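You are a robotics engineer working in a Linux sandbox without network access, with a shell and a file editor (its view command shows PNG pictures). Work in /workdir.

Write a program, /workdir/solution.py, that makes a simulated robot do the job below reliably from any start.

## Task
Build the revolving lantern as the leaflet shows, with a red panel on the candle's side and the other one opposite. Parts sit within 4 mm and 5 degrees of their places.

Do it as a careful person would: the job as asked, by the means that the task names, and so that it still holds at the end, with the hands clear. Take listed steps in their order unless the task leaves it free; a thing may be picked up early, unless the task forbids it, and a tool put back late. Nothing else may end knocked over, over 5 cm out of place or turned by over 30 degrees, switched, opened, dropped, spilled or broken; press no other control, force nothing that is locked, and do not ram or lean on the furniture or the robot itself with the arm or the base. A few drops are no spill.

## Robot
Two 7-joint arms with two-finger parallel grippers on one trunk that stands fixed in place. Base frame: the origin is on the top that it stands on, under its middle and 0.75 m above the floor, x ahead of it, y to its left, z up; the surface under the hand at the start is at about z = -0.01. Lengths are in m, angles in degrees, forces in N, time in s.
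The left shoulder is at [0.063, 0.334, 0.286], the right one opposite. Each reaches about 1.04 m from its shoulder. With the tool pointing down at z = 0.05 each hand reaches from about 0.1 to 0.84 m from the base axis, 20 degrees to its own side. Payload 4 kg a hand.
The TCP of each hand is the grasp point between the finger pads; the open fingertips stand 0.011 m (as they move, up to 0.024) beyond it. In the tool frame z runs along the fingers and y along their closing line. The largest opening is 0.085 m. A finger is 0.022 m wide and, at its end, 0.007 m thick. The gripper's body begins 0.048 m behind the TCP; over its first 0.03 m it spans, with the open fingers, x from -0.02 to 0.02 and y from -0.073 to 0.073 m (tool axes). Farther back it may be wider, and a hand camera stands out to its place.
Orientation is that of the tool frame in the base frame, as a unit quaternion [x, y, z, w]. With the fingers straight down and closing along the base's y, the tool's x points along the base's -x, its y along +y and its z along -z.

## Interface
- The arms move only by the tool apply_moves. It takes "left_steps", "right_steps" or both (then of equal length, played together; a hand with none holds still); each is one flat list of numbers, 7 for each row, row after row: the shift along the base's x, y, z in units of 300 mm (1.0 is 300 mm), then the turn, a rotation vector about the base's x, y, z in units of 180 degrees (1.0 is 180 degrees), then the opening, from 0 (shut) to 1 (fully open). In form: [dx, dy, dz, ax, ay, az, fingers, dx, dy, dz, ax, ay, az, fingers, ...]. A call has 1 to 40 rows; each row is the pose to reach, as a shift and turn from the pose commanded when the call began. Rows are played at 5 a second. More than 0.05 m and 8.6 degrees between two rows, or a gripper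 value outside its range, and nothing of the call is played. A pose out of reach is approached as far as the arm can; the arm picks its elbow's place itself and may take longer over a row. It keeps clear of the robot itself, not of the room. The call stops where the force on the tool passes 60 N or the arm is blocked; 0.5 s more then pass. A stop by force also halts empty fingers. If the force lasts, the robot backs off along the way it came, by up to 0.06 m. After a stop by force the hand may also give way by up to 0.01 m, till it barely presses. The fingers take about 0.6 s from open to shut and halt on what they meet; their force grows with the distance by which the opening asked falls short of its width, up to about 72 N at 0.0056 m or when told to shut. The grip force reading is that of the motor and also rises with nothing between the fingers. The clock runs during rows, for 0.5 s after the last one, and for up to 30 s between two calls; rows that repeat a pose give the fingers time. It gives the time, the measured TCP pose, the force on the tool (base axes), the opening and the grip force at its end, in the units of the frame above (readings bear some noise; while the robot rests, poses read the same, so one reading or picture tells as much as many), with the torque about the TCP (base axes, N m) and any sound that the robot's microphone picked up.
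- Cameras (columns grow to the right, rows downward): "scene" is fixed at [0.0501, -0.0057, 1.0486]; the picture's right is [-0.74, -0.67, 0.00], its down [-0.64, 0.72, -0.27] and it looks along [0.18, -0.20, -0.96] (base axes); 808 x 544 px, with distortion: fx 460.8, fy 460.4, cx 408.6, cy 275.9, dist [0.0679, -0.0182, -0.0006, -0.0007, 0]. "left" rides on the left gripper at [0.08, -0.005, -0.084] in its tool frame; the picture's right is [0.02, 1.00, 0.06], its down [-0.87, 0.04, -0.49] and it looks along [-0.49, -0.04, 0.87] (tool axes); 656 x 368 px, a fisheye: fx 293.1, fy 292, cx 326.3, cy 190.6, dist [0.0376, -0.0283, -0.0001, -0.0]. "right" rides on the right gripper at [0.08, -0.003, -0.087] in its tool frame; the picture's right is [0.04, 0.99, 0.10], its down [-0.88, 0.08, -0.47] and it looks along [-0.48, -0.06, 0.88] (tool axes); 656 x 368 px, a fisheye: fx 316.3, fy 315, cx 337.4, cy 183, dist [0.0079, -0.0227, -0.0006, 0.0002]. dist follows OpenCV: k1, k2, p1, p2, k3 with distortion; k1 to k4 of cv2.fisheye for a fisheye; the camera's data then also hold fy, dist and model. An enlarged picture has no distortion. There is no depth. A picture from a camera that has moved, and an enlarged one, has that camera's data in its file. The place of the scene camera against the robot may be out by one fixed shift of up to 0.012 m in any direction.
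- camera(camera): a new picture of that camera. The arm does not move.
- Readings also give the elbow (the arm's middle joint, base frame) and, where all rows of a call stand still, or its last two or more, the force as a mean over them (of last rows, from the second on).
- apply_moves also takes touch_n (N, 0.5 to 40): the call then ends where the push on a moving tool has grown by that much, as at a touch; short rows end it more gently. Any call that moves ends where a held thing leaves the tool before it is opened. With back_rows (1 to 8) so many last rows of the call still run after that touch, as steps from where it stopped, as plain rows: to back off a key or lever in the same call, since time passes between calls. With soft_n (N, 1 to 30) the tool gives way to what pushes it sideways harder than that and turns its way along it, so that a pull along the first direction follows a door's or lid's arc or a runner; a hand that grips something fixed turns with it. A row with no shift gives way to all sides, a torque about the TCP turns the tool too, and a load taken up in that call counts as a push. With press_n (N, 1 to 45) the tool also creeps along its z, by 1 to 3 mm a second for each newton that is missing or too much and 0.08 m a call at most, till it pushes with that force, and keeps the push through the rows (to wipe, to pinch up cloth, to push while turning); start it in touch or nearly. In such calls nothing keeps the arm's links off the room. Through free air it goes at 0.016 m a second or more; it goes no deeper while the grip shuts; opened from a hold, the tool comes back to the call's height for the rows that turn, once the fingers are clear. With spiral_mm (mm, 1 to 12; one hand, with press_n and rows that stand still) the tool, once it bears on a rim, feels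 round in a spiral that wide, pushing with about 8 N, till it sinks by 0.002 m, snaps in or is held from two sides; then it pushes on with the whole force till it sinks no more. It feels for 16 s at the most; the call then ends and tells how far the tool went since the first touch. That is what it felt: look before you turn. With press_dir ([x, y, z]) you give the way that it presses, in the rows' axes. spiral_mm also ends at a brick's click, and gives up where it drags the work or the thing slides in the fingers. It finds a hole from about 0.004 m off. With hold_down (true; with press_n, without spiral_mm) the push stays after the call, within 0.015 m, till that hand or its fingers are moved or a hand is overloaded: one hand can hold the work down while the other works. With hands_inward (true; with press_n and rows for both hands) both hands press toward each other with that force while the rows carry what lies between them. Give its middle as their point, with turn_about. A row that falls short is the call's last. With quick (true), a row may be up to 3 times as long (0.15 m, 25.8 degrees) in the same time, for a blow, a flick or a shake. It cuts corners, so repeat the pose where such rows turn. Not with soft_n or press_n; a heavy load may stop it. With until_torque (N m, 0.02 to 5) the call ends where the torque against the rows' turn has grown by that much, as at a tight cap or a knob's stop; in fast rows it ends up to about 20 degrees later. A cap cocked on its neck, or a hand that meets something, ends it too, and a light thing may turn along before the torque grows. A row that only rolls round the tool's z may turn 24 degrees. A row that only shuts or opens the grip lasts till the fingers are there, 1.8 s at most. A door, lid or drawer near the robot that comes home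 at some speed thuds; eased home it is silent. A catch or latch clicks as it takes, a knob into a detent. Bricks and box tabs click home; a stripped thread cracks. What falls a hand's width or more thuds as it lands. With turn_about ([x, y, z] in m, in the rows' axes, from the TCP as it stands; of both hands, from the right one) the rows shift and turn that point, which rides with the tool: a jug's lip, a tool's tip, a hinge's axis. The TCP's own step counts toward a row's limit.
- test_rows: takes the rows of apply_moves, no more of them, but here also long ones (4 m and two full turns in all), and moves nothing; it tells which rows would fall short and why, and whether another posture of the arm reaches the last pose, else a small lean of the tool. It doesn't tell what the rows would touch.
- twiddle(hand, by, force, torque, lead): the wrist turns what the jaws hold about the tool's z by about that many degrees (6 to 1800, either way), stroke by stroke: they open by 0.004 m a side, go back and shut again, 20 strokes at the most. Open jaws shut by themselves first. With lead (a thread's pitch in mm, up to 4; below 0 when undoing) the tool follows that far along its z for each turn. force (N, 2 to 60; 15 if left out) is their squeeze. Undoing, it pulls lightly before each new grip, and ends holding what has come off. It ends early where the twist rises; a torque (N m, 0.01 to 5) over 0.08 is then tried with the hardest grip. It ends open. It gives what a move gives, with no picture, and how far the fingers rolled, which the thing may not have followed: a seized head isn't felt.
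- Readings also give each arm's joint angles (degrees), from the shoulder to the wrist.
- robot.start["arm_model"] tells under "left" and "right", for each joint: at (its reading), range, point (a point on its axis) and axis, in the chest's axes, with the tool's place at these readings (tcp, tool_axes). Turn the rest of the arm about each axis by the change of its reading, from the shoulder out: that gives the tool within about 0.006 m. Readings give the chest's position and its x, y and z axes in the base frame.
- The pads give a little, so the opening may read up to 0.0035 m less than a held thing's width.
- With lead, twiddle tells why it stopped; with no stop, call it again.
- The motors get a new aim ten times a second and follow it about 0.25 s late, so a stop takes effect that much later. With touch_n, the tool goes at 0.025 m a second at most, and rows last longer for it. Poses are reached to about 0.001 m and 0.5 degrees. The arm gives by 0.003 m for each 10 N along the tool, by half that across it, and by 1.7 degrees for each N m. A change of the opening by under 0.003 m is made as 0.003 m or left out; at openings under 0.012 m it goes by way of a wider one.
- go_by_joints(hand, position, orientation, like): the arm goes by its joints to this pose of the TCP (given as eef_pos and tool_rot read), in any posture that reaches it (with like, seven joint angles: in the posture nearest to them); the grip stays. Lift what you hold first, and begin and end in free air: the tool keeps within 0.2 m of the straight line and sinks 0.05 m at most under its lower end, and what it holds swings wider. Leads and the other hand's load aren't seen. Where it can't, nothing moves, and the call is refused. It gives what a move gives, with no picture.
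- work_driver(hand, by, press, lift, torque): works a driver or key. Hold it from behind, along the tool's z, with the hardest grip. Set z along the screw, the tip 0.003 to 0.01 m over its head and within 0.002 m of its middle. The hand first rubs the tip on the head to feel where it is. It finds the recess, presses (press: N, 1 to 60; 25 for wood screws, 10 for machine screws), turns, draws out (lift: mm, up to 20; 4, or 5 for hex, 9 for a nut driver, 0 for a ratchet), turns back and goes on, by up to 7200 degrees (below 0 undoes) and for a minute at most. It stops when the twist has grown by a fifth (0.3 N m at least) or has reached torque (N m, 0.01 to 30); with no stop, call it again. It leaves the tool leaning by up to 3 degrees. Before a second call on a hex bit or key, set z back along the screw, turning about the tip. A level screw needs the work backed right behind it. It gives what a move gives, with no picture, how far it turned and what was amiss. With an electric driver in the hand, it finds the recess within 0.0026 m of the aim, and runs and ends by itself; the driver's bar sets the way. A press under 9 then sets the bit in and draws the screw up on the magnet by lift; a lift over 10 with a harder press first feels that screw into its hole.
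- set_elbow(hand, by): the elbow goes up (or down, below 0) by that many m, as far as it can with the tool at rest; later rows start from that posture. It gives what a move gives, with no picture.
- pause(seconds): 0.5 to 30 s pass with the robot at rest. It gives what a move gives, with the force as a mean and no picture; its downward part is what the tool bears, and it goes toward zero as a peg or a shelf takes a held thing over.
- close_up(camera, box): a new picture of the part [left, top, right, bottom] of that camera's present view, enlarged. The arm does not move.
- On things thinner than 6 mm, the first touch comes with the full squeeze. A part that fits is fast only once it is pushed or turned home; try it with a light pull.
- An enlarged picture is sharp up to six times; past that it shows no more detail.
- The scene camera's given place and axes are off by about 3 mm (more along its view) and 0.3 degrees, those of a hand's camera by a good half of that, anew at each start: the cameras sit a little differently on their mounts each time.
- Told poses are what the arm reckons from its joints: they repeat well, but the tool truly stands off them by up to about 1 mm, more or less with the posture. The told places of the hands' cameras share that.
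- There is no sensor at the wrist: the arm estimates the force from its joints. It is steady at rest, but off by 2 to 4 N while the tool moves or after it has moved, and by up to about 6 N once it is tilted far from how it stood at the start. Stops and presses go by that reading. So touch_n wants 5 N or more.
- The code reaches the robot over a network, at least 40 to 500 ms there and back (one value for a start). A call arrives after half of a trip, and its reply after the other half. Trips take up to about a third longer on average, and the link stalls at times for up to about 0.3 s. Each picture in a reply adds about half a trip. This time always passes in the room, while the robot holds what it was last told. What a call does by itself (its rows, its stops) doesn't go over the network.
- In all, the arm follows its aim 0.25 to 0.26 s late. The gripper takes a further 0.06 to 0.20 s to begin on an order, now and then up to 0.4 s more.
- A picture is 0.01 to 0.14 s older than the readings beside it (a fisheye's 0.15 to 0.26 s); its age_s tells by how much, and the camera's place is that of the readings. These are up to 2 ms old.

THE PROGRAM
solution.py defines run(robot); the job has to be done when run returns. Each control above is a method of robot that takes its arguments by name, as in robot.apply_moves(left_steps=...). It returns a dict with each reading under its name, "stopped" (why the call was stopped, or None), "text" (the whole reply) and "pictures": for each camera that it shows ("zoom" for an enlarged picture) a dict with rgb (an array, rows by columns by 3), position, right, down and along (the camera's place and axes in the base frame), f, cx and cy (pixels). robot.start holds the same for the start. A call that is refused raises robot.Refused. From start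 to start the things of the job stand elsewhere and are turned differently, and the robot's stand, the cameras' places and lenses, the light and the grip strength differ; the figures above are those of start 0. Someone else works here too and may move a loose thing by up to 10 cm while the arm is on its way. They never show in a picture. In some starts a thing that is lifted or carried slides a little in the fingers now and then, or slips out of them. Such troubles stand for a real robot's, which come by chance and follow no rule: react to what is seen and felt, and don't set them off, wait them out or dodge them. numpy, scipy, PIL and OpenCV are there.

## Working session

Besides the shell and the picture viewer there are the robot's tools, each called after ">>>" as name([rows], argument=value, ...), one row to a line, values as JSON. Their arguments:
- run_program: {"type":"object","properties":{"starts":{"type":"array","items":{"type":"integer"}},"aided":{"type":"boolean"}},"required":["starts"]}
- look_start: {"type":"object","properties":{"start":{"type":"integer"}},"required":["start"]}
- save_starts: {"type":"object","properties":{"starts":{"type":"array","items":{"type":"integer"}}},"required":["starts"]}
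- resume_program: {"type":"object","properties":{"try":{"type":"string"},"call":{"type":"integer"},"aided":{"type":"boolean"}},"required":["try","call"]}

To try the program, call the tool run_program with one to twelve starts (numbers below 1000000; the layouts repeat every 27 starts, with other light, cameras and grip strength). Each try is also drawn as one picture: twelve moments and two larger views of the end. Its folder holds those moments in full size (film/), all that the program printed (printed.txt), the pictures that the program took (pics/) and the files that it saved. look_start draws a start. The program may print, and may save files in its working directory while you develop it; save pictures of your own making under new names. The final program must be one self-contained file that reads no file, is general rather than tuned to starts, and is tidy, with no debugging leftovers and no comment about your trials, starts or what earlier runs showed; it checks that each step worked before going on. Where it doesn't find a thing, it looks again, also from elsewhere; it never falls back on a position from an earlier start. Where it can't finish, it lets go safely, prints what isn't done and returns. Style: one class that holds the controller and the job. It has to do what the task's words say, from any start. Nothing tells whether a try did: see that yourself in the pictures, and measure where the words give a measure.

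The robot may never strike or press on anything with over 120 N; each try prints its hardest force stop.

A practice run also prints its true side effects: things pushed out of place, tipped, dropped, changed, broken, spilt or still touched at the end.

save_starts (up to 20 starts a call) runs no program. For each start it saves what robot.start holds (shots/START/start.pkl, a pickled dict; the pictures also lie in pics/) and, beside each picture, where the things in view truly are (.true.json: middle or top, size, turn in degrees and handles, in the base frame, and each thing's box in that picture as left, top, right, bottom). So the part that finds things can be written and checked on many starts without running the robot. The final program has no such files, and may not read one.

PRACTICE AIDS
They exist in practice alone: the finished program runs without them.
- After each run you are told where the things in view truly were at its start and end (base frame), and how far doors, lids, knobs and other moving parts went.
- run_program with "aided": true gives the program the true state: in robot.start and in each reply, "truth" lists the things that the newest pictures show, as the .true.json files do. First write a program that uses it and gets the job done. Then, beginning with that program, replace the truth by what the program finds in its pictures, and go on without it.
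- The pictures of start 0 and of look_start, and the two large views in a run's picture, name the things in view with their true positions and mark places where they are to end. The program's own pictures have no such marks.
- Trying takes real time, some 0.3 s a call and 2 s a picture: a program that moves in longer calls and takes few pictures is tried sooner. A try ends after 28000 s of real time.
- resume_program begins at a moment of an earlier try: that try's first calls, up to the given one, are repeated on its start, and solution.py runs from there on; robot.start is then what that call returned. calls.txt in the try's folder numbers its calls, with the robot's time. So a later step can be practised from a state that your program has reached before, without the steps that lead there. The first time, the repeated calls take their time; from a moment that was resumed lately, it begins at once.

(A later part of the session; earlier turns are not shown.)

```bash
cd /workdir; cat dev/b_models.py; cat dev/d_arm.py; cat dev/debug.py
```

```text
# ---------------------------------------------------------------- models of the parts (mm)
# An edge point is (x, y, z, its direction, radius); with a radius it stands for the outline of a
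# rod round that line. A solid is (its middle, its half sizes, 1 for an upright cylinder or 0 for a box).

CORNER = 56.1       # the posts' places, from the middle of the base
CUP = 21            # the candle cup's place along the base's x
DECK = 28           # the height of the base and of the post rack


def line(start, end, pitch=3.0, radius=0.0):
    start, end = np.array(start, float), np.array(end, float)
    count = max(2, int(np.linalg.norm(end - start) / pitch))
    places = start + (end - start) * (np.arange(count)[:, None] + 0.75) / (count + 0.5)
    return np.c_[places, np.tile([*unit(end - start), radius], (count, 1))]


def rectangle(half_x, half_y, z, x=0, y=0, pitch=3.0):
    corners = [(x + i * half_x, y + j * half_y, z) for i, j in QUADRANTS]
    return np.vstack([line(corners[k - 1], corners[k], pitch) for k in range(4)])


def uprights(half_x, half_y, low, high, pitch=3.0):
    return np.vstack([line((i * half_x, j * half_y, low), (i * half_x, j * half_y, high), pitch) for i, j in QUADRANTS])


def circle(radius, z, x=0, pitch=1.5, rounding=0.0):
    angle = np.linspace(0, 2 * np.pi, int(2 * np.pi * radius / pitch), endpoint=False)
    cos, sin, one = np.cos(angle), np.sin(angle), np.ones_like(angle)
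    return np.c_[x + (radius - rounding) * cos, (radius - rounding) * sin, (z - rounding) * one,
                 sin, -cos, 0 * one, rounding * one]


def rod(radius, low, high, pitch=1.5):
    return np.vstack([line((0, 0, low), (0, 0, high), pitch, side * radius) for side in (1, -1)])


def flower(y, z):
    """The outlines of the eight petals that are printed on a panel."""
    petal = np.array([(0, 0, 6), (5.2, 0, 17.5), (0, 0, 28), (-5.2, 0, 17.5)])
    petals = [apply(shift(0, y, z) @ turn("y", angle * DEG), petal) for angle in range(0, 360, 45)]
    return np.vstack([line(corners[k - 1], corners[k], 3.5) for corners in petals for k in range(4)])


def box(half_x, half_y, low, high, x=0, y=0):
    return [x, y, (low + high) / 2, half_x, half_y, (high - low) / 2, 0]


def cylinder(radius, low, high, x=0, y=0):
    return [x, y, (low + high) / 2, radius, radius, (high - low) / 2, 1]


def scaled(model, factor):
    return {"edges": model["edges"] * (factor, factor, factor, 1, 1, 1, factor),
            "solids": model["solids"] * (*[factor] * 6, 1)}


def make_solids(*solids):
    return np.array(solids) * (*[MM] * 6, 1)


def make_model(edges, solids):
    return scaled({"edges": np.vstack(edges), "solids": np.array(solids)}, MM)


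def joined(model, other, pose):
    """The model together with another one that stands on it, turned by whole right angles."""
    edges, solids = other["edges"].copy(), other["solids"].copy()
    edges[:, :3], edges[:, 3:6] = apply(pose, edges[:, :3]), edges[:, 3:6] @ pose[:3, :3].T
    solids[:, :3], solids[:, 3:6] = apply(pose, solids[:, :3]), solids[:, 3:6] @ np.abs(pose[:3, :3].T)
    return {"edges": np.vstack([model["edges"], edges]), "solids": np.vstack([model["solids"], solids])}


def bounds(model, count=2):
    """The corners of the box round a model, or a grid of more points in it."""
    middles, halves = model["solids"][:, :3], model["solids"][:, 3:6]
    ticks = np.linspace((middles - halves).min(0), (middles + halves).max(0), count)
    return np.array(list(itertools.product(*ticks.T)))


def distances(points, bodies):
    """How far each point is from the nearest of the bodies, pairs of solids and pose; below 0 inside one."""
    least = np.full(len(points), np.inf)
    for solids, pose in bodies:
        away = np.abs(apply(inverse(pose), points)[:, None] - solids[:, :3])
        is_round = solids[:, 6] > 0
        away[:, is_round, 0], away[:, is_round, 1] = np.hypot(away[:, is_round, 0], away[:, is_round, 1]), 0
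        away -= solids[:, 3:6]
        least = np.minimum(least, (np.linalg.norm(np.maximum(away, 0), axis=2) + np.minimum(away.max(2), 0)).min(1))
    return least


MODELS = {
    "base": make_model(
        [rectangle(75, 75, DECK), rectangle(75, 75, 0, pitch=8), circle(5.5, DECK),
         circle(10.4, DECK + 10, CUP), circle(7.45, DECK + 8.7, CUP),
         *(rectangle(5.8, 5.8, DECK, i * CORNER, j * CORNER, 2.5) for i, j in QUADRANTS)],
        [box(75, 75, 0, DECK), cylinder(10.4, DECK, DECK + 8.7, CUP)]),
    "post rack": make_model(
        [rectangle(125, 30, DECK, pitch=2), rectangle(125, 30, 0, pitch=6)],
        [box(125, 30, 0, DECK)]),
    "panel rack": make_model(
        [rectangle(65, 80, 24, pitch=2), rectangle(65, 80, 0, pitch=6)],
        [box(65, 80, 0, 24)]),
    "candle": make_model(
        [rod(7, 1, 30.5, 1), circle(7, 0, pitch=1), circle(7, 31.6, pitch=1), rod(0.6, 32, 35, 0.5)],
        [cylinder(7, 0, 31.6), cylinder(0.6, 31.6, 35.5)]),
    "spindle": make_model(
        [rod(8, 1, 18, 1), circle(8, 0, pitch=1), rod(2, 24, 64, 2), rod(5, -19, -1),
         circle(5, -20.4, pitch=0.8), circle(3.6, -22, pitch=0.8)],
        [cylinder(3.6, -22, 0), cylinder(5, -20.4, 22), cylinder(8, 0, 19), cylinder(2, 22, 70)]),
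    "drum": make_model(
        [circle(36, 0, pitch=2), circle(36, 32, pitch=3), rod(36, 2, 30, 3), rod(7, 37, 50, 1),
         circle(7, 54, pitch=1, rounding=3)],
        [cylinder(36, 0, 32), cylinder(7, 32, 51), cylinder(4, 51, 54)]),
    "post": make_model(
        [uprights(9, 9, 0, 110, 5), uprights(9, 2.4, 0, 104, 8), uprights(2.4, 9, 0, 104, 8),
         uprights(4, 4, 111, 119, 2), uprights(5.5, 5.5, -19, 0, 2), rectangle(2, 2, 125, pitch=1.2),
         *(line((9 * i, 9 * j, z), (x * i, y * j, z), 1.1)
           for i, j in QUADRANTS for x, y in ((9, 4.4), (4.4, 9)) for z in (0, 110))],
        [box(5.5, 5.5, -22, 0), box(9, 9, 0, 110), box(4, 4, 110, 119), box(2, 2, 119, 125)]),
    "panel": make_model(
        [rectangle(51, 1.8, 108), rectangle(51, 1.8, 0), uprights(51, 1.8, 0, 108), flower(0.3, 54), flower(-0.3, 54),
         *(line((x, -1.2, z), (x, 1.2, z), 0.3) for x in (-51, 51) for z in (0, 108))],
        [box(51, 0.3, 0, 108), box(51, 1.8, 0, 6), box(51, 1.8, 102, 108),
         *(box(3, 1.8, 0, 108, x) for x in (48, -48))]),
    "panel's top bar": make_model(
        [*(line((16 * i, 1.6 * j, 108), (50 * i, 1.6 * j, 108), 2) for i, j in QUADRANTS),
         *(line((x, -1.1, 108), (x, 1.1, 108), 0.3) for x in (-51, -45, 45, 51))],
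        [box(51, 1.6, 102, 108)]),
    "crown": make_model(
        [rectangle(72, 72, 8), rectangle(72, 72, 0, pitch=6),
         *(rectangle(20, 20, 8, 26 * i, 26 * j, 4) for i, j in QUADRANTS),
         *(rectangle(5, 5, 8, i * CORNER, j * CORNER, 2.5) for i, j in QUADRANTS)],
        [*(box(72, half, 0, 8, y=at) for half, at in ((13, -59), (6, 0), (13, 59))),
         *(box(half, 72, 0, 8, x=at) for half, at in ((13, -59), (6, 0), (13, 59))), cylinder(11.7, 8, 40)]),
}

# The light side faces of the fully open finger pads, in the tool frame.
PADS = make_model([*(line((11, side * y, -24), (11, side * y, 4), 1.5) for side in (1, -1) for y in (44, 49.1)),
                   *(line((11, side * 44.8, z), (11, side * 48.3, z), 0.3) for side in (1, -1) for z in (-26.5, 7.6))],
                  [box(11, 2.5, -26.5, 7.6, y=side * 46.55) for side in (1, -1)])

# How each kind of part is handled (mm): the width that is gripped, the height on the part down to which
# the pads reach, the heights over its seat at which it first meets it and from which the seat guides it,
# and in how many turns it looks the same.
HANDLING = {
    kind: SimpleNamespace(width=width * MM, pad_end=pad_end * MM, entry=entry * MM, guided=guided * MM, symmetry=turns)
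    for kind, (width, pad_end, entry, guided, turns) in {
        "candle": (14, 13.5, 10, 5.5, 24), "spindle": (4, 46, 22, 12, 24), "drum": (14, 38.5, 37, 5, 24),
        "post": (18, 86, 22, 12, 4), "panel": (3.6, 84, 125, 14, 2), "crown": (23.5, 13, 15, 5, 4)}.items()}

# Where a part that has fallen over can be taken from the side (mm): its width there, and heights on it.
SIDE_HOLDS = {"candle": (14, (-1.5,)), "spindle": (16, (9,)), "post": (18, (14, 34, 54)), "panel": (3.6, (30, 50))}

TABLE, WARM, RED, GOLD, WHITE = range(5)


def colouring(period, colour, inside, outside):
    """How a thing looks on the table: the same every `period` degrees; probes (x, y, z, colour) on and round it."""
    probes = [np.c_[edge[:, :3] * MM, np.full(len(edge), shade)]
              for shade, edges in ((colour, inside), (TABLE, outside)) for edge in edges]
    return period, np.vstack(probes)


COLOURINGS = {
    "base": colouring(90, RED, [rectangle(68, 68, DECK, pitch=30), rectangle(36, 36, DECK, pitch=24)],
                      [rectangle(92, 92, 14, pitch=36)]),
    "post rack": colouring(180, WARM, [rectangle(118, 23, DECK, pitch=22)],
                           [rectangle(140, 45, 14, pitch=40),
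                            *(line((x, -30, DECK), (x, 30, DECK), 10) for x in (-142, 142))]),
    "panel rack": colouring(180, WARM, [rectangle(59, 73, 24, pitch=22)], [rectangle(80, 95, 12, pitch=28)]),
    "crown": colouring(90, RED, [rectangle(59, 59, 8, pitch=20)],
                       [rectangle(84, 84, 4, pitch=40),
                        *(rectangle(8, 8, 4, 28 * i, 28 * j, 16) for i, j in QUADRANTS)]),
    "drum": colouring(0, GOLD, [circle(28, 33, pitch=10), circle(16, 33, pitch=10)], [circle(54, 16, pitch=18)]),
    "candle": colouring(0, WHITE, [circle(3.5, 32, pitch=2.7)], [circle(15, 26, pitch=9), circle(26, 16, pitch=14)]),
}


# ---------------------------------------------------------------- the arms

SIDES = {"left": 1, "right": -1}
SHOULDERS = {hand: np.array([0.06, 0.33 * side, 0.286]) for hand, side in SIDES.items()}
UPPER_ARM, FOREARM, WRIST = 0.4208, 0.3144, 0.3095
JOINT_SIGNS = {"left": np.array([-1, 1, 1, 1, 1, 1, 1]), "right": np.array([1, 1, -1, 1, -1, 1, -1])}
JOINT_RANGE = np.array([(-175, -126, -175, 12, -175, -117, -175), (175, 126, 175, 145, 175, 117, 175)]) * DEG
FULL_OPENING, SCOOP_OPENING = 0.085, 0.034
DOWN = turn("y", np.pi)
SIGHT_LINE = turn("y", -15 * DEG)       # in the tool frame, the middle of what the fingers leave free to see

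# The arms' columns and the camera mast; the back of the table, where the leaflet leans; and past its near edge.
STAND = (make_solids(*(cylinder(radius, low, 340, 60, y) for y in (330, -330) for radius, low in ((58, 0), (74, 220))),
                     cylinder(49, -15, 30), cylinder(40, 30, 80), box(115, 31, 78, 115, -41),
                     box(85, 30, 115, 300, -70), box(185, 35, 115, 1000, -220)), np.eye(4))
BACK = (make_solids(*(box(300, 900, 0, top, 700 + 0.7 * top) for top in range(60, 301, 40))), np.eye(4))
OFF_TABLE = (make_solids(*(box(150, 100, -30, -15, -205, y) for y in range(-800, 801, 200))), np.eye(4))


def posture(hand, tool):
    """The joint angles for a tool pose, with the elbow straight up."""
    wrist = tool[:3, 3] - WRIST * tool[:3, 2] - SHOULDERS[hand]
    span = np.linalg.norm(wrist)
    bend = np.arccos(np.clip((span ** 2 - UPPER_ARM ** 2 - FOREARM ** 2) / (2 * UPPER_ARM * FOREARM), -1, 1))
    swing = np.arctan2(wrist[1], wrist[0])
    stoop = np.arccos(wrist[2] / span) - np.arctan2(FOREARM * np.sin(bend), UPPER_ARM + FOREARM * np.cos(bend))
    rest = (turn("z", swing) @ turn("y", stoop + bend)).T @ tool @ turn("z", np.pi)
    return np.array([swing, stoop, 0, bend, np.arctan2(rest[1, 2], rest[0, 2]), lean(rest),
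                     np.arctan2(rest[2, 1], -rest[2, 0])])


def joint_readings(hand, tool):
    """The posture for a tool pose as the robot tells it."""
    return posture(hand, tool) * JOINT_SIGNS[hand] / DEG


def links(hand, joints):
    """The poses of elbow, wrist and tool for these joint angles."""
    turns = [turn(axis, angle) for axis, angle in zip("zyzyzyz", joints)]
    elbow = shift(*SHOULDERS[hand]) @ turns[0] @ turns[1] @ turns[2] @ shift(z=UPPER_ARM)
    wrist = elbow @ turns[3] @ shift(z=FOREARM)
    return elbow, wrist, wrist @ turns[4] @ turns[5] @ turns[6] @ turn("z", np.pi) @ shift(z=WRIST)


def strain(hand, tool):
    """0 for a pose that the arm takes with ease, more near the ends of its joints, infinite out of reach."""
    joints = posture(hand, tool)
    margin = np.minimum(joints - JOINT_RANGE[0], JOINT_RANGE[1] - joints)
    ample = np.array([40, 20, 20, 14, 40, 14, 40]) * DEG
    return np.inf if margin.min() < 2.5 * DEG else (ramp(margin, ample, 0) ** 2).sum()


def joint_path(hand, start, end, count):
    """The poses that the tool passes when the arm goes by its joints."""
    return [links(hand, joints)[2] for joints in np.linspace(posture(hand, start), posture(hand, end), count)]


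def level_paths(hand, start, end):
    """Ways across, as close poses, on which the tool turns about the vertical and tilts no more than it has to."""
    way = (end - start)[:3, 3]
    least = np.angle(complex(*end[:2, 1]) / complex(*start[:2, 1]))
    for spin, bow in itertools.product((least, least - np.copysign(2 * np.pi, least)), (0, 0.07, 0.14, -0.07)):
        tilt = step_between(start, turn("z", -spin) @ end)[3:]
        count = max((np.linalg.norm(way) + 2 * abs(bow)) / 0.025, (abs(spin) + np.linalg.norm(tilt)) / (5 * DEG))
        path = [nudged(nudged(start, np.r_[bow * np.sin(np.pi * part), 0, 0, part * tilt]),
                       part * np.r_[way, 0, 0, spin]) for part in np.linspace(0, 1, int(count) + 2)]
        jumps = np.diff([posture(hand, pose) for pose in path], axis=0)
        if np.abs(jumps).max() < 16 * DEG and np.isfinite(sum(strain(hand, pose) for pose in path[1:-1])):
            yield path


def fingertips(opening):
    """How far the fingertips stand beyond the TCP."""
    return (24 - 13 * (opening / FULL_OPENING) ** 2.3) * MM


def finger_solids(opening):
    """What the fingers hide from the hand's camera, in the tool frame."""
    half, tip = opening / 2 / MM, fingertips(opening) / MM
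    return make_solids(
        *(box(11.5, 4, tip - 38, tip, y=side * (half + 4)) for side in (1, -1)),
        *(box(8, 4, tip - 38, tip - 5, y=side * (half + 10)) for side in (1, -1)),
        *(box(19, 22, tip - 90, tip - 36, y=side * (half + 22)) for side in (1, -1)))


def arm_balls(hand, tool, opening):
    """Balls (x, y, z, radius) that stand for the gripper and its arm."""
    half, tip = opening / 2 / MM, fingertips(opening) / MM
    finger = [(x, half + 4, tip - 3.5 - 7.5 * k, 4) for x in (-7.5, 0, 7.5) for k in range(5)]
    finger += [(0, half + 7, tip - z, 6.5) for z in (14, 23, 32)] + [(60, 22, -156, 28)]
    finger += [(x, y, z, 7) for x in (-13, 0, 13) for y, z in np.linspace((half + 8, tip - 45), (13, -70), 5)]
    finger += [(x, y, z, 12) for x in (-7, 7) for y, z in
               (*np.linspace((half + 16, tip - 47), (49 + 0.28 * half, -64), 4), (46, -82))]
    body = [(81, 0, -101, 23), (-45, 0, -104, 21), *((0, 0, -z, 44) for z in range(115, 320, 40))]
    balls = np.vstack([finger, np.array(finger) * (1, -1, 1, 1), body]) * MM
    elbow, wrist, _ = links(hand, posture(hand, tool))
    limbs = np.vstack([np.linspace(wrist[:3, 3], elbow[:3, 3], 7), np.linspace(elbow[:3, 3], SHOULDERS[hand], 9)[1:6]])
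    return np.vstack([np.c_[apply(tool, balls[:, :3]), balls[:, 3]], np.c_[limbs, np.full(len(limbs), 0.058)]])


def clearance(balls, bodies):
    """The least distance between the balls and the bodies; below 0 where they overlap."""
    return (distances(balls[:, :3], bodies) - balls[:, 3]).min()


def gap(balls, others):
    """The room between the balls of two arms, less a margin that grows with their size."""
    return (np.linalg.norm(balls[:, None, :3] - others[:, :3], axis=2) - 1.15 * (balls[:, 3:] + others[:, 3])).min()


def backed_off(tool, part, distance):
    """Where the tool comes from: straight above a part that is upright, else from along its own axis."""
    return shift(z=distance) @ tool if upright(part) else tool @ shift(z=-distance)


def pressing(yaw, tilt):
    """The tool pose in which the shut fingers bear on the origin from above."""
    return turn("z", yaw) @ DOWN @ turn("y", tilt) @ shift(np.sign(tilt) * 9 * MM, 0, 1.5 * MM - fingertips(0))


def grips(kind, size, standing):
    """The tool poses, in a part's frame, in which it can be held, each with a cost.

    The tool may lean about the fingers' closing line, which brings near and far places into reach,
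    and lets it stand up a part that lies.
    """
    handling = HANDLING[kind]
    tilts = (0, 12, -12, 24, -24, 36, -36, 46, -46, 54, -54) if standing else (36, -36, 46, -46, 56, -56)
    for tilt in np.array(tilts) * DEG:
        aside = (10 if standing else -3) * MM * np.sin(tilt)
        height = handling.pad_end * size + 11 * MM * abs(np.sin(tilt)) - aside * np.sin(tilt)
        grip = shift(z=height) @ DOWN @ turn("y", tilt) @ shift(aside, 0, -fingertips(handling.width * size))
        cost = 3 * (tilt - 7 * DEG) ** 2
        yield cost, grip
        if kind == "panel" and tilt:
            yield cost + 1, shift(np.sign(tilt) * 17 * MM) @ grip
        if kind == "crown":
            yield from ((cost, turn("z", yaw * DEG) @ grip) for yaw in (30, 60))


def side_grips(kind, size):
    """The tool poses, in a part's frame, that take it by its lower half and leave its top to the other hand."""
    width, heights = SIDE_HOLDS[kind]
    for height, side in itertools.product(heights, (1, -1)):
        across = shift(z=height * MM * size) @ turn("y", side * np.pi / 2)
        tips = shift(z=-fingertips(width * MM * size))
        if kind == "panel":
            for tilt in np.array([0, 20, 35, 50]) * DEG:
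                yield tilt, across @ shift(z=-43 * MM * size) @ turn("y", side * tilt) @ shift(z=4 * MM) @ tips
            continue
        for tilt, short in itertools.product(np.array([0, 12, -12, 24, -24]) * DEG, (2.5, 5)):
            depth = (width / 2 * size - short - 11 * abs(np.sin(tilt))) * MM
            if depth > 1.5 * MM:
                yield 8 * tilt ** 2 + 0.6 * short, across @ turn("y", tilt) @ shift(z=depth) @ tips


def scoops(size):
    """The ways to get a pad under a raised edge of a panel that lies with its y up, and tip it about the edge across.

    Gives, in the panel's frame, the tool's pose under the edge, the tipped panel's pose, and the grip on it.
    """
    half_x, half_y, half_z = np.ptp(bounds(MODELS["panel"]), axis=0) / 2 * size
    choices = (0, 90, -90), range(-36, 37, 12), (0, 180), (20, 30, 40, 50), (10, 16)
    for edge, along, roll, angle, depth in itertools.product(*choices):
        half = half_x if edge else half_z
        near = shift(z=half_z) @ turn("y", edge * DEG) @ shift(along * MM, 0, -half)
        grip, tip = shift(z=depth * MM - fingertips(0)) @ turn("z", roll * DEG), turn("x", angle * DEG)
        under = near @ shift(y=-half_y) @ tip @ shift(y=SCOOP_OPENING / 2 - 1.5 * MM) @ grip
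        tipped = near @ shift(z=2 * half + 0.012 * np.sin(angle * DEG)) @ tip @ shift(z=-2 * half) @ inverse(near)
        yield (angle / 40) ** 2 + 30 / depth, under, tipped, near @ grip




# ======== development wrapper
import pickle,time,traceback,inspect
np.set_printoptions(precision=1,suppress=True,linewidth=200)
_LOG=dict(views=[],fits=[],calls=[]);_F=open('log.txt','w');_B=[None];_DROP=[];_T0=time.time()
def _say(*a):
    print(f"{_B[0].readings['time_s']:6.1f}",*a,file=_F,flush=True)
class _Robot:
    def __init__(s,r): s.r=r;s.start=r.start if 'left' in r.start.get('pictures',{}) and 'right' in r.start['pictures'] else {**r.pause(seconds=0.5),'pictures':{h:r.camera(camera=h)['pictures'][h] for h in HANDS}};s.Refused=r.Refused;s.last=None
    def __getattr__(s,n):
        def f(**kw):
            for h in HANDS:
                if _DROP and h+'_steps' in kw and _DROP[0] in _B[0].held_by(h) and 'press_n' not in kw:
                    R=np.array(kw[h+'_steps']).reshape(-1,7);d=np.cumsum(np.linalg.norm(np.diff(np.vstack([[0,0,0],R[:,:3]*.3]),axis=0),axis=1))
                    if d[-1]>_DROP[1]:
                        i=np.argmax(d>_DROP[1]);R=np.vstack([R,R[-1:],R[-1:]])[:i+3];R[i:,6]=(_B[0].width(h)+.014)/.085;R[max(i-1,0):,:3]+=_B[0].aim[h][:3,1]*sum(_DROP[2:])/.3;kw[h+'_steps']=R.ravel().tolist();_say('  INJECT',_DROP[0],_B[0].aim[h][:3,3]*1000+R[i,:3]*300);_DROP.clear()
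                        _B[0].aim[h]=nudged(_B[0].aim[h],R[-1,:6]*([.3]*3+[np.pi]*3));kw.pop('touch_n',0)
                    else: _DROP[1]-=d[-1]
            r=getattr(s.r,n)(**kw);s.last=r;s.kw=kw;_LOG['calls'].append(n)
            if kw.get('press_dir')==[0,0,1]:
                h='left' if 'left_steps' in kw else 'right';Q=Rotation.from_quat(r[h+'_tool_rot']).as_matrix();_say('  PULL',np.array(r[h+'_eef_pos'])*1000,f't{np.degrees(np.arcsin(Q[2,0])):.1f} s{np.degrees(np.arcsin(Q[2,1])):.1f}',r[h+'_force'],r[h+'_wrist_torque'],r[h+'_joint angles'],r[OTHER[h]+'_force'][2])
            if r.get('stopped'): _say('  STOP',n,r['stopped'])
            x=[l for l in r['text'].split('\n') if not l.startswith(('left','right','time_s','chest','stop'))]
            if x and n not in('close_up','camera'): _say('  TEXT',' / '.join(x)[:300])
            return r
        return f
_match=match;_fit=fit;_depth=[0]
def _rec(fn,view,model,p0,a,k,res):
    view=view[0] if isinstance(view,list) else view
    who=inspect.stack()[2];tag=who.function;nm=who.frame.f_locals.get('name','')
    _LOG['fits'].append(dict(view=view['id'],tag=tag,name=nm,fn=fn,model=model,args=a,kw=k,res=res,p0=p0))
    if tag not in('locate','measure_base'):
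        d=step_between(p0,res[0]);_say(f"   fit#{len(_LOG['fits'])-1} v{view['id']} {tag} {nm} share {res[2]:.2f} size {res[1]:.3f} d",d[:3]*1000,d[3:]/DEG)
def match(view,model,*a,**k):
    _depth[0]+=1;res=_match(view,model,*a,**k);_depth[0]-=1;_rec('match',view,model,a[0][0],a,k,res);return res
def fit(view,model,*a,**k):
    res=_fit(view,model,*a,**k)
    if not _depth[0]: _rec('fit',view,model,a[0],a,k,res)
    return res
_find=find_stray
def find_stray(views,*a):
    _depth[0]+=1;r=_find(views,*a);_depth[0]-=1;nm=inspect.stack()[1].frame.f_locals['name'];c=apply(r[1],bounds(a[0]).mean(0))
    T=min([t for v in views for t in _LOG['views'][v['id']]['truth'] or [] if t['name'].endswith(kind_of(nm))],key=lambda t:np.linalg.norm(c-t['centre']),default=None)
    _LOG.setdefault('strays',[]).append(dict(views=[v['id'] for v in views],args=pickle.loads(pickle.dumps(a)),res=r,name=nm,known=[apply(_B[0].where(n),bounds(a[0]).mean(0)) for n in _B[0].things if kind_of(n)==kind_of(nm)]))
    _say(f"   stray#{len(_LOG['strays'])-1} v{views[0]['id']} {nm} merit {r[0]:.2f} lean {lean(r[1])/DEG:.0f}",*([T.get('tilt'),np.rint((c-T['centre'])*1000)] if T else []));return r
def _fmt(v):
    if isinstance(v,np.ndarray) and v.shape==(4,4): return f'<{v[0,3]*1000:.1f} {v[1,3]*1000:.1f} {v[2,3]*1000:.1f} y{heading(v)/DEG:.1f} t{np.degrees(np.arcsin(v[2,0])):.1f}>'
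    if isinstance(v,(float,np.floating)): return f'{v:.4f}'
    if isinstance(v,(str,int,bool,np.bool_)) or v is None: return str(v)
    return '.'
def _wrap(n):
    g=getattr(LanternBuilder,n)
    def f(self,*a,**k):
        if n=='build_in':
            pickle.dump({k:v for k,v in self.__dict__.items() if k not in('robot','readings','insert')},open(f"state_{len(_LOG['calls'])}.pkl",'wb'))
            _say('=====',a[0],'call',len(_LOG['calls']),'real',round(time.time()-_T0))
        try: r=g(self,*a,**k)
        except RuntimeError as e: _say(' !',n,e);raise
        x=''
        if n in('set_fingers','feel_down'): x=f"w {self.readings[a[0]+'_gripper_width']} g {self.readings[a[0]+'_gripper_force']} F {self.readings[a[0]+'_force']} e {step_between(self.aim[a[0]],self.tool(a[0]))*([1000]*3+[57.3]*3)}"
        if n=='follow' and not a[1]: return
        if n in('go_by_joints','follow'): x=f"q {self.readings[a[0]+'_joint angles']} dq {abs(posture(a[0],self.aim[a[0]])*JOINT_SIGNS[a[0]]/DEG-self.readings[a[0]+'_joint angles']).max():.0f}"
        if n=='locate' and r: x=_fmt(self.where(a[0]))
        if n=='measure_base': x=f'size {self.size:.4f} table {self.table:.4f} '+_fmt(self.where('base'))
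        _say(' ',n,*map(_fmt,a),'->',_fmt(r),x);return r
    setattr(LanternBuilder,n,f)
for _n in 'build_in go_by_joints follow set_fingers feel_down locate measure_base rack_follows grasp insert draw_out make_room calibrate recover take scoop hand_over drag search'.split():
    if hasattr(LanternBuilder,_n): _wrap(_n)
_snap=LanternBuilder.snap
def _snap2(self,hand,points):
    v=_snap(self,hand,points);v['id']=len(_LOG['views']);r=self.robot.last
    cv2.imwrite(f"v{v['id']}.png",r['pictures']['zoom']['rgb'][:,:,::-1])
    _LOG['views'].append(dict({k:x for k,x in v.items() if k!='image'},truth=r.get('truth'),box=self.robot.kw['box'],told=camera_pose(r['pictures']['zoom']),t=self.readings['time_s'],points=points[::10],size=self.size,table=self.table))
    return v
LanternBuilder.snap=_snap2
def run(robot):
    B=_B[0]=LanternBuilder(_Robot(robot))
    try: MAIN(B)
    except Exception: print(traceback.format_exc()[-120:]);_say(traceback.format_exc())
    _LOG['lens']={h:{k:v for k,v in p.items() if k!='rgb'} for h,p in B.lens.items()};_LOG['mount']=B.mount;_LOG['told']=B.told_mount
    pickle.dump(_LOG,open('log.pkl','wb'));print('real',round(time.time()-_T0),'cpu',round(time.process_time()))
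```

```bash
cd /workdir; ls runs | tail -8; cut -c1-230 runs/035*/log.txt | head -120
```

```text
030_start26
033_start23
033_start50
033_start52
033_start77
033_start79
034_start77
035_start77
 458.9 ===== post 4 call 0 real 4
 458.9   set_fingers left 0.0327 -> None w 0.0328 g 0.1 F [1.8, 1.1, -0.7] e [ 0.2  0.2 -0.1  0.1 -0.1  0.2]
 465.8   go_by_joints left <193.7 423.2 217.4 y-4.7 t-12.0> -> None q [-24.0, -5.4, 0.1, 131.3, 6.5, 64.5, 25.3] dq 0
 467.2    fit#0 v0 refit post rack share 0.99 size 0.997 d [-0.9  0.8 -0.3] [ 0.1 -0.1 -0.2]
 471.7    fit#1 v1 refit post rack share 0.99 size 0.997 d [ 0.1 -0.1 -0.4] [ 0.1 -0.1 -0. ]
 473.7    fit#2 v1 fit_seated post 4 share 0.85 size 1.001 d [-0.   0.   0.1] [-0.   0.4  0.4]
 478.2   feel_down left <193.2 424.0 125.5 y-4.9 t-12.3> -> 0.0000 w 0.0328 g 0.1 F [1.1, 1.0, 0.0] e [-0.   0.   0.   0.2  0.2 -0.1]
 480.0   set_fingers left 0.0000 -> None w 0.0168 g 42.5 F [1.2, 1.1, 0.2] e [-0.  -0.1 -0.1  0.2  0.1 -0.1]
 480.0   grasp left post 4 <-0.0 -2.9 105.4 y-90.0 t-12.0> -> None 
 482.9    fit#3 v2 rack_follows  share 0.40 size 1.000 d [ 0.4 -1.5 -0.3] [ 0.3  0.  -0.1]
 482.9    fit#4 v2 rack_follows  share 0.99 size 1.000 d [-0.2 -0.7 -1.9] [-0.2 -0.2 -0.1]
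 482.9    fit#5 v2 rack_follows  share 1.00 size 1.000 d [-0.2 -0.   0.3] [ 1.1 -0.4 -0.1]
 482.9    fit#6 v2 rack_follows  share 0.99 size 1.000 d [-0.3 -1.2 -4. ] [-1.4 -0.1 -0.1]
 482.9    fit#7 v2 rack_follows  share 1.00 size 1.000 d [-0.1  0.6  2.4] [ 2.4 -0.5 -0.1]
 482.9    fit#8 v2 rack_follows  share 0.99 size 1.000 d [-0.3 -1.7 -6.1] [-2.7 -0.  -0.1]
 485.8   feel_down left <193.2 424.0 125.5 y-4.9 t-12.3> 0.0020 -> 0.0006 w 0.0168 g 42.9 F [3.5, 0.1, 0.2] e [-0.3  0.1  0.6  0.2  0.1 -0.1]
 485.8   rack_follows left <-93.0 0.0 26.0 y0.0 t0.0> -> True 
 505.8   make_room left post 4 <242.1 356.8 20.0 y125.7 t0.0> -> None 
 507.4   set_fingers left 0.0327 -> None w 0.0328 g 0.1 F [2.3, -0.5, -0.2] e [ 0.   0.2 -0.5  0.1  0.  -0.2]
 510.8   set_fingers right 0.0327 -> None w 0.0328 g 0.0 F [-0.9, 0.2, -0.5] e [ 0.2 -0.2  0.2 -0.2  0.1  0.3]
 515.7   go_by_joints left <280.0 620.0 360.0 y-0.0 t-0.0> -> None q [-49.4, 7.0, 4.5, 89.2, -0.7, 83.9, 53.9] dq 4
 526.1   go_by_joints right <219.1 416.9 213.4 y102.1 t36.0> -> None q [70.6, 47.0, -0.4, 63.1, -26.9, 41.5, 46.9] dq 1
 527.5    fit#9 v3 refit post rack share 1.00 size 1.001 d [2.  1.3 0.1] [ 0.1  0.  -0.4]
 531.9    fit#10 v4 refit post rack share 1.00 size 1.001 d [-0.1 -0.1  0.1] [ 0.1  0.  -0. ]
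 533.9    fit#11 v4 fit_seated post 4 share 0.89 size 1.002 d [-0.  -0.   0.2] [0.2 0.  0. ]
 538.4   feel_down right <220.2 417.7 125.7 y101.7 t36.2> -> -0.0005 w 0.0328 g 0.2 F [0.8, 0.5, 1.0] e [ 0.3 -0.3 -0.5 -0.  -0.1  0.2]
 540.3   set_fingers right 0.0000 -> None w 0.0168 g 42.1 F [0.4, 0.1, 0.5] e [ 0.3 -0.1  0.7 -0.  -0.1  0.3]
 540.3   grasp right post 4 <-9.2 0.0 105.6 y-0.0 t36.0> -> None 
 541.9   set_fingers left 0.0000 -> None w 0.0 g 34.6 F [1.2, -0.2, 1.0] e [-0.1  0.1  0.  -0.1 -0.1  0. ]
 550.5   go_by_joints left <172.9 607.9 286.0 y81.6 t-21.6> -> None q [-70.2, 16.5, 2.1, 95.1, -3.9, 89.9, -8.7] dq 2
 556.3   go_by_joints left <106.6 600.3 240.2 y132.1 t-35.0> -> None q [-97.5, 21.2, 4.0, 104.7, -18.5, 85.5, -23.9] dq 4
 556.3   follow left . -> None q [-97.5, 21.2, 4.0, 104.7, -18.5, 85.5, -23.9] dq 4
 558.9   STOP apply_moves stopped in row 7 (left hand): the force on the tool changed by as much as was asked; the commanded pose now lies on the row's line, as far along as the tool got
 561.2   feel_down left <198.9 498.2 35.6 y132.1 t-35.0> 0.0020 -> 0.0106 w 0.0 g 34.2 F [1.7, -1.3, 1.8] e [ 0.1 -0.2  0.   0.1 -0.   0.2]
 563.7   PULL [219.2 413.6 128.1] t33.5 s-0.5 [0.5, -0.4, 0.3] [0.02, 0.21, 0.12] [69.6, 53.0, -3.2, 66.4, -25.8, 34.2, 48.5] 30.9
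 563.7   STOP apply_moves stopped in row 40 (right hand): the arm was blocked; the commanded pose is now the measured one
 573.0   PULL [220.  414.3 136.8] t35.7 s-0.9 [1.1, -1.1, -5.2] [-0.11, 0.23, 0.15] [67.3, 52.1, -6.6, 68.2, -25.9, 31.7, 50.2] 31.0
 573.0   STOP apply_moves stopped in row 40 (right hand): the arm was blocked; the commanded pose is now the measured one
 582.3   PULL [220.8 417.1 138.5] t35.4 s-0.6 [0.6, -1.5, -4.7] [0.09, 0.33, 0.19] [67.4, 52.4, -6.9, 67.1, -24.1, 32.4, 48.7] 31.0
 582.3   STOP apply_moves stopped in row 40 (right hand): the arm was blocked; the commanded pose is now the measured one
 591.6   PULL [220.4 417.  140.1] t36.0 s0.1 [1.0, -0.6, -4.3] [0.09, 0.24, 0.04] [66.9, 52.0, -8.1, 68.2, -23.0, 30.7, 48.2] 31.1
 591.6   STOP apply_moves stopped in row 40 (right hand): the arm was blocked; the commanded pose is now the measured one
 601.0   PULL [220.6 417.7 141.6] t36.3 s-0.2 [1.2, -1.0, -4.6] [0.15, 0.36, 0.02] [66.0, 52.2, -9.5, 67.9, -21.9, 30.8, 48.0] 31.8
 601.0   STOP apply_moves stopped in row 40 (right hand): the arm was blocked; the commanded pose is now the measured one
 610.3   PULL [220.1 418.  143.1] t36.4 s0.0 [1.6, -2.7, -4.5] [-0.02, 0.4, 0.1] [65.8, 52.1, -10.2, 68.1, -20.7, 30.4, 47.0] 31.6
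 610.3   STOP apply_moves stopped in row 40 (right hand): the arm was blocked; the commanded pose is now the measured one
 619.6   PULL [219.7 418.  144.7] t35.9 s-0.1 [1.5, 0.1, -3.6] [-0.18, 0.17, 0.16] [66.0, 52.0, -10.2, 67.5, -19.2, 31.2, 45.3] 30.8
 619.6   STOP apply_moves stopped in row 40 (right hand): the arm was blocked; the commanded pose is now the measured one
 629.0   PULL [218.8 419.3 146.1] t36.5 s0.2 [2.2, -1.6, -6.0] [-0.29, 0.46, 0.14] [65.3, 52.0, -11.6, 67.9, -18.3, 30.1, 45.4] 31.3
 629.0   STOP apply_moves stopped in row 40 (right hand): the arm was blocked; the commanded pose is now the measured one
 638.3   PULL [222.1 425.  171.7] t39.6 s1.2 [2.2, 1.8, 6.2] [-0.36, 0.45, 0.2] [63.8, 50.2, -13.9, 69.2, -18.3, 27.7, 46.1] 32.3
 638.3   STOP apply_moves stopped in row 40 (right hand): the arm was blocked; the commanded pose is now the measured one
 660.5   go_by_joints left <213.7 612.5 314.2 y50.5 t-13.4> -> None q [-59.2, 12.1, 0.4, 93.1, 2.2, 88.0, 9.0] dq 0
 664.7   follow left . -> None q [-58.5, 7.3, -6.3, 88.9, 0.8, 83.9, 52.0] dq 6
 664.7   draw_out right post 4 <198.9 498.2 43.6 y132.1 t-35.0> -> None 
 666.5  ! take the right hand did not get where it was sent
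 673.3   go_by_joints right <241.1 256.1 320.0 y120.4 t36.4> -> None q [55.7, 29.1, -2.6, 76.5, -35.6, 60.8, 76.5] dq 3
 674.5   follow right . -> None q [50.1, 26.7, -4.6, 80.4, -35.6, 65.1, 84.9] dq 5
 675.9    fit#12 v5 fit_held post 4 share 0.56 size 1.011 d [0.3 0.3 0.3] [ 0.1 -0.2  0. ]
 675.9    fit#13 v5 fit_held post 4 share 0.57 size 1.001 d [0.3 0.4 2.7] [ 0.1 -0.2  0.1]
 675.9    fit#14 v5 refit base share 0.82 size 1.000 d [ 1.6  0.9 -0. ] [-0.   0.   0.3]
 683.0    fit#15 v6 fit_held post 4 share 0.54 size 1.010 d [0.  0.1 0.3] [ 0. -0.  0.]
 683.0    fit#16 v6 fit_held post 4 share 0.56 size 1.001 d [0.  0.2 2.9] [ 0.  -0.   0.1]
 683.0    fit#17 v6 refit base share 0.77 size 1.001 d [-0.  -0.7  0.1] [ 0. -0.  0.]
 685.5   STOP apply_moves stopped in row 9 (right hand): the force on the tool changed by as much as was asked; the commanded pose now lies on the row's line, as far along as the tool got
 688.1   feel_down right <248.7 349.6 121.8 y125.9 t36.0> 0.0025 -> 0.0242 w 0.0168 g 42.3 F [1.3, 0.3, -0.5] e [-0.   0.   0.  -0.   0.1 -0.1]
 690.1   STOP apply_moves stopped in row 6 (right hand): the force on the tool changed by as much as was asked; the commanded pose now lies on the row's line, as far along as the tool got
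 692.2   feel_down right <249.2 348.9 121.8 y125.9 t36.0> 0.0025 -> 0.0239 w 0.0168 g 43.0 F [0.4, 0.0, 0.1] e [-0.6  0.7  0.   0.1  0.1  0. ]
 694.3   STOP apply_moves stopped in row 6 (right hand): the force on the tool changed by as much as was asked; the commanded pose now lies on the row's line, as far along as the tool got
 696.4   feel_down right <248.3 350.2 121.8 y125.9 t36.0> 0.0025 -> 0.0240 w 0.0168 g 42.8 F [-0.3, 0.2, 0.3] e [-0.4 -0.2  0.   0.   0.2 -0.1]
 698.4   STOP apply_moves stopped in row 6 (right hand): the force on the tool changed by as much as was asked; the commanded pose now lies on the row's line, as far along as the tool got
 700.4   feel_down right <249.3 350.0 121.8 y125.9 t36.0> 0.0025 -> 0.0237 w 0.0168 g 42.6 F [0.1, 0.8, -0.1] e [-0.3  0.6  0.   0.   0.2 -0.1]
 702.5   STOP apply_moves stopped in row 6 (right hand): the force on the tool changed by as much as was asked; the commanded pose now lies on the row's line, as far along as the tool got
 704.7   feel_down right <248.2 349.2 121.8 y125.9 t36.0> 0.0025 -> 0.0235 w 0.0168 g 43.2 F [0.3, 0.9, -0.2] e [-0.2  0.   0.  -0.   0.2  0.1]
 706.7   STOP apply_moves stopped in row 6 (right hand): the force on the tool changed by as much as was asked; the commanded pose now lies on the row's line, as far along as the tool got
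 708.7   feel_down right <249.7 348.3 121.8 y125.9 t36.0> 0.0025 -> 0.0233 w 0.0168 g 42.9 F [1.3, 0.7, -0.2] e [-0.9  0.6  0.  -0.1  0.1 -0.1]
 710.8   STOP apply_moves stopped in row 6 (right hand): the force on the tool changed by as much as was asked; the commanded pose now lies on the row's line, as far along as the tool got
 712.8   feel_down right <247.8 350.9 121.8 y125.9 t36.0> 0.0025 -> 0.0231 w 0.0168 g 42.7 F [0.8, 0.6, 0.0] e [-0.4  0.   0.   0.   0.2 -0.1]
 714.9   STOP apply_moves stopped in row 6 (right hand): the force on the tool changed by as much as was asked; the commanded pose now lies on the row's line, as far along as the tool got
 716.9   feel_down right <250.0 349.3 121.8 y125.9 t36.0> 0.0025 -> 0.0230 w 0.0168 g 43.1 F [0.8, 1.2, 0.0] e [-0.4  0.5  0.   0.   0.1  0. ]
 718.9   STOP apply_moves stopped in row 6 (right hand): the force on the tool changed by as much as was asked; the commanded pose now lies on the row's line, as far along as the tool got
 721.0   feel_down right <248.8 350.9 121.8 y125.9 t36.0> 0.0025 -> 0.0226 w 0.0168 g 43.1 F [0.7, 0.6, 0.0] e [ 0.   0.4  0.  -0.   0.2  0.1]
 723.0   STOP apply_moves stopped in row 6 (right hand): the force on the tool changed by as much as was asked; the commanded pose now lies on the row's line, as far along as the tool got
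 725.0   feel_down right <247.5 349.9 121.8 y125.9 t36.0> 0.0025 -> 0.0225 w 0.0168 g 43.7 F [-0.2, 0.9, 0.9] e [ 0.2  0.1  0.   0.   0.2 -0.1]
 727.1   STOP apply_moves stopped in row 6 (right hand): the force on the tool changed by as much as was asked; the commanded pose now lies on the row's line, as far along as the tool got
 729.2   feel_down right <248.7 348.3 121.8 y125.9 t36.0> 0.0025 -> 0.0222 w 0.0168 g 42.9 F [1.5, 0.8, 0.1] e [-0.1  0.4  0.   0.1  0.1  0. ]
 731.2   STOP apply_moves stopped in row 6 (right hand): the force on the tool changed by as much as was asked; the commanded pose now lies on the row's line, as far along as the tool got
 733.2   feel_down right <250.2 347.6 121.8 y125.9 t36.0> 0.0025 -> 0.0219 w 0.0168 g 42.8 F [-0.1, 0.1, 0.1] e [-0.3  1.   0.  -0.2  0.2  0.1]
 735.2   STOP apply_moves stopped in row 6 (right hand): the force on the tool changed by as much as was asked; the commanded pose now lies on the row's line, as far along as the tool got
 737.3   feel_down right <247.3 351.6 121.8 y125.9 t36.0> 0.0025 -> 0.0217 w 0.0168 g 43.2 F [0.0, 0.5, 0.2] e [-0.8  0.9  0.  -0.1  0.1 -0.1]
 739.5   STOP apply_moves stopped in row 6 (right hand): the force on the tool changed by as much as was asked; the commanded pose now lies on the row's line, as far along as the tool got
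 741.5   feel_down right <250.0 350.5 121.8 y125.9 t36.0> 0.0025 -> 0.0210 w 0.0168 g 42.8 F [0.5, 0.3, 0.2] e [ 0.3  0.6  0.   0.   0.2 -0.1]
 743.5   STOP apply_moves stopped in row 6 (right hand): the force on the tool changed by as much as was asked; the commanded pose now lies on the row's line, as far along as the tool got
 745.6   feel_down right <247.4 348.7 121.8 y125.9 t36.0> 0.0025 -> 0.0205 w 0.0168 g 42.4 F [-0.1, -0.5, -0.3] e [-0.1  0.5  0.  -0.   0.2  0.1]
 747.6   STOP apply_moves stopped in row 6 (right hand): the force on the tool changed by as much as was asked; the commanded pose now lies on the row's line, as far along as the tool got
 749.7   feel_down right <250.8 346.7 121.8 y125.9 t36.0> 0.0025 -> 0.0200 w 0.0168 g 42.4 F [0.2, 0.4, -0.7] e [ 0.1  0.6  0.  -0.   0.2  0.1]
 751.7   STOP apply_moves stopped in row 7 (right hand): the force on the tool changed by as much as was asked; the commanded pose now lies on the row's line, as far along as the tool got
 753.9   feel_down right <246.6 352.5 121.8 y125.9 t36.0> 0.0025 -> 0.0190 w 0.0168 g 43.3 F [1.1, -0.6, -1.3] e [-0.2  0.8  0.   0.   0.2 -0.1]
 755.9   STOP apply_moves stopped in row 6 (right hand): the force on the tool changed by as much as was asked; the commanded pose now lies on the row's line, as far along as the tool got
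 758.0   feel_down right <251.7 345.5 121.8 y125.9 t36.0> 0.0025 -> 0.0184 w 0.0168 g 43.2 F [0.6, 0.6, 0.0] e [ 0.   0.1  0.   0.   0.2 -0.1]
 760.0   STOP apply_moves stopped in row 7 (right hand): the force on the tool changed by as much as was asked; the commanded pose now lies on the row's line, as far along as the tool got
 762.1   feel_down right <245.8 353.6 121.8 y125.9 t36.0> 0.0025 -> 0.0169 w 0.0168 g 43.2 F [0.4, 0.2, 0.3] e [-0.6  1.2  0.  -0.1  0.1 -0.1]
 778.4   go_by_joints left <176.2 512.5 357.5 y148.1 t-35.9> -> None q [-80.8, 12.2, 3.2, 98.8, -18.6, 108.0, -55.3] dq 3
 784.7   go_by_joints left <134.7 469.5 356.5 y-144.3 t-46.6> -> None q [-123.0, 4.4, 8.4, 123.7, -29.3, 105.6, -58.2] dq 8
 785.9   follow left . -> None q [-127.3, 3.5, 12.9, 127.2, -29.0, 105.9, -56.7] dq 13
 787.2    fit#18 v7 look_at_held post 4 share 0.83 size 0.999 d [ 17.8 -24.9   7. ] [-15.6 -11.4  -0. ]
 787.2  ! insert the post 4 did not come to bear in its seat
 797.4   go_by_joints left <191.0 527.8 357.9 y125.4 t-31.3> -> None q [-70.9, 14.2, 0.8, 92.2, -12.0, 108.7, -48.1] dq 1
 808.1   go_by_joints left <274.1 613.9 359.9 y8.0 t-2.2> -> None q [-53.6, 6.6, -2.5, 89.8, 2.5, 84.5, 42.9] dq 3
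 809.3   follow left . -> None q [-55.2, 7.0, -2.5, 89.1, 0.2, 83.7, 52.6] dq 2
 814.6   go_by_joints right <221.2 414.8 314.2 y101.6 t55.4> -> None q [65.9, 37.1, -1.2, 77.7, -63.2, 31.4, 81.3] dq 1
 814.6   follow right . -> None q [65.9, 37.1, -1.2, 77.7, -63.2, 31.4, 81.3] dq 1
 815.9    fit#19 v8 fit_held post 4 share 0.74 size 0.997 d [-0.1  0.3 -0.1] [0.1 0.2 0.1]
 815.9    fit#20 v8 fit_held post 4 share 0.74 size 0.998 d [-0.1  0.4 -0.3] [0.1 0.2 0.1]
 815.9    fit#21 v8 refit post rack share 0.92 size 1.000 d [ 1.2 -0.4  0. ] [ 0.  -0.  -0.3]
 821.5    fit#22 v9 fit_held post 4 share 0.75 size 0.997 d [-0.1  0.3 -0. ] [0.1 0.2 0.1]
 821.5    fit#23 v9 fit_held post 4 share 0.75 size 0.998 d [-0.1  0.4 -0.3] [0.1 0.2 0.1]
 821.5    fit#24 v9 refit post rack share 1.00 size 1.000 d [-0.4 -0.1  0. ] [ 0. -0. -0.]
 823.8   STOP apply_moves stopped in row 10 (right hand): the force on the tool changed by as much as was asked; the commanded pose now lies on the row's line, as far along as the tool got
 826.6   feel_down right <221.2 414.0 116.3 y101.5 t55.2> 0.0025 -> 0.0219 w 0.0168 g 42.9 F [0.6, 1.3, 0.4] e [-0.9  0.5  0.   0.2 -0.1 -0.2]
```

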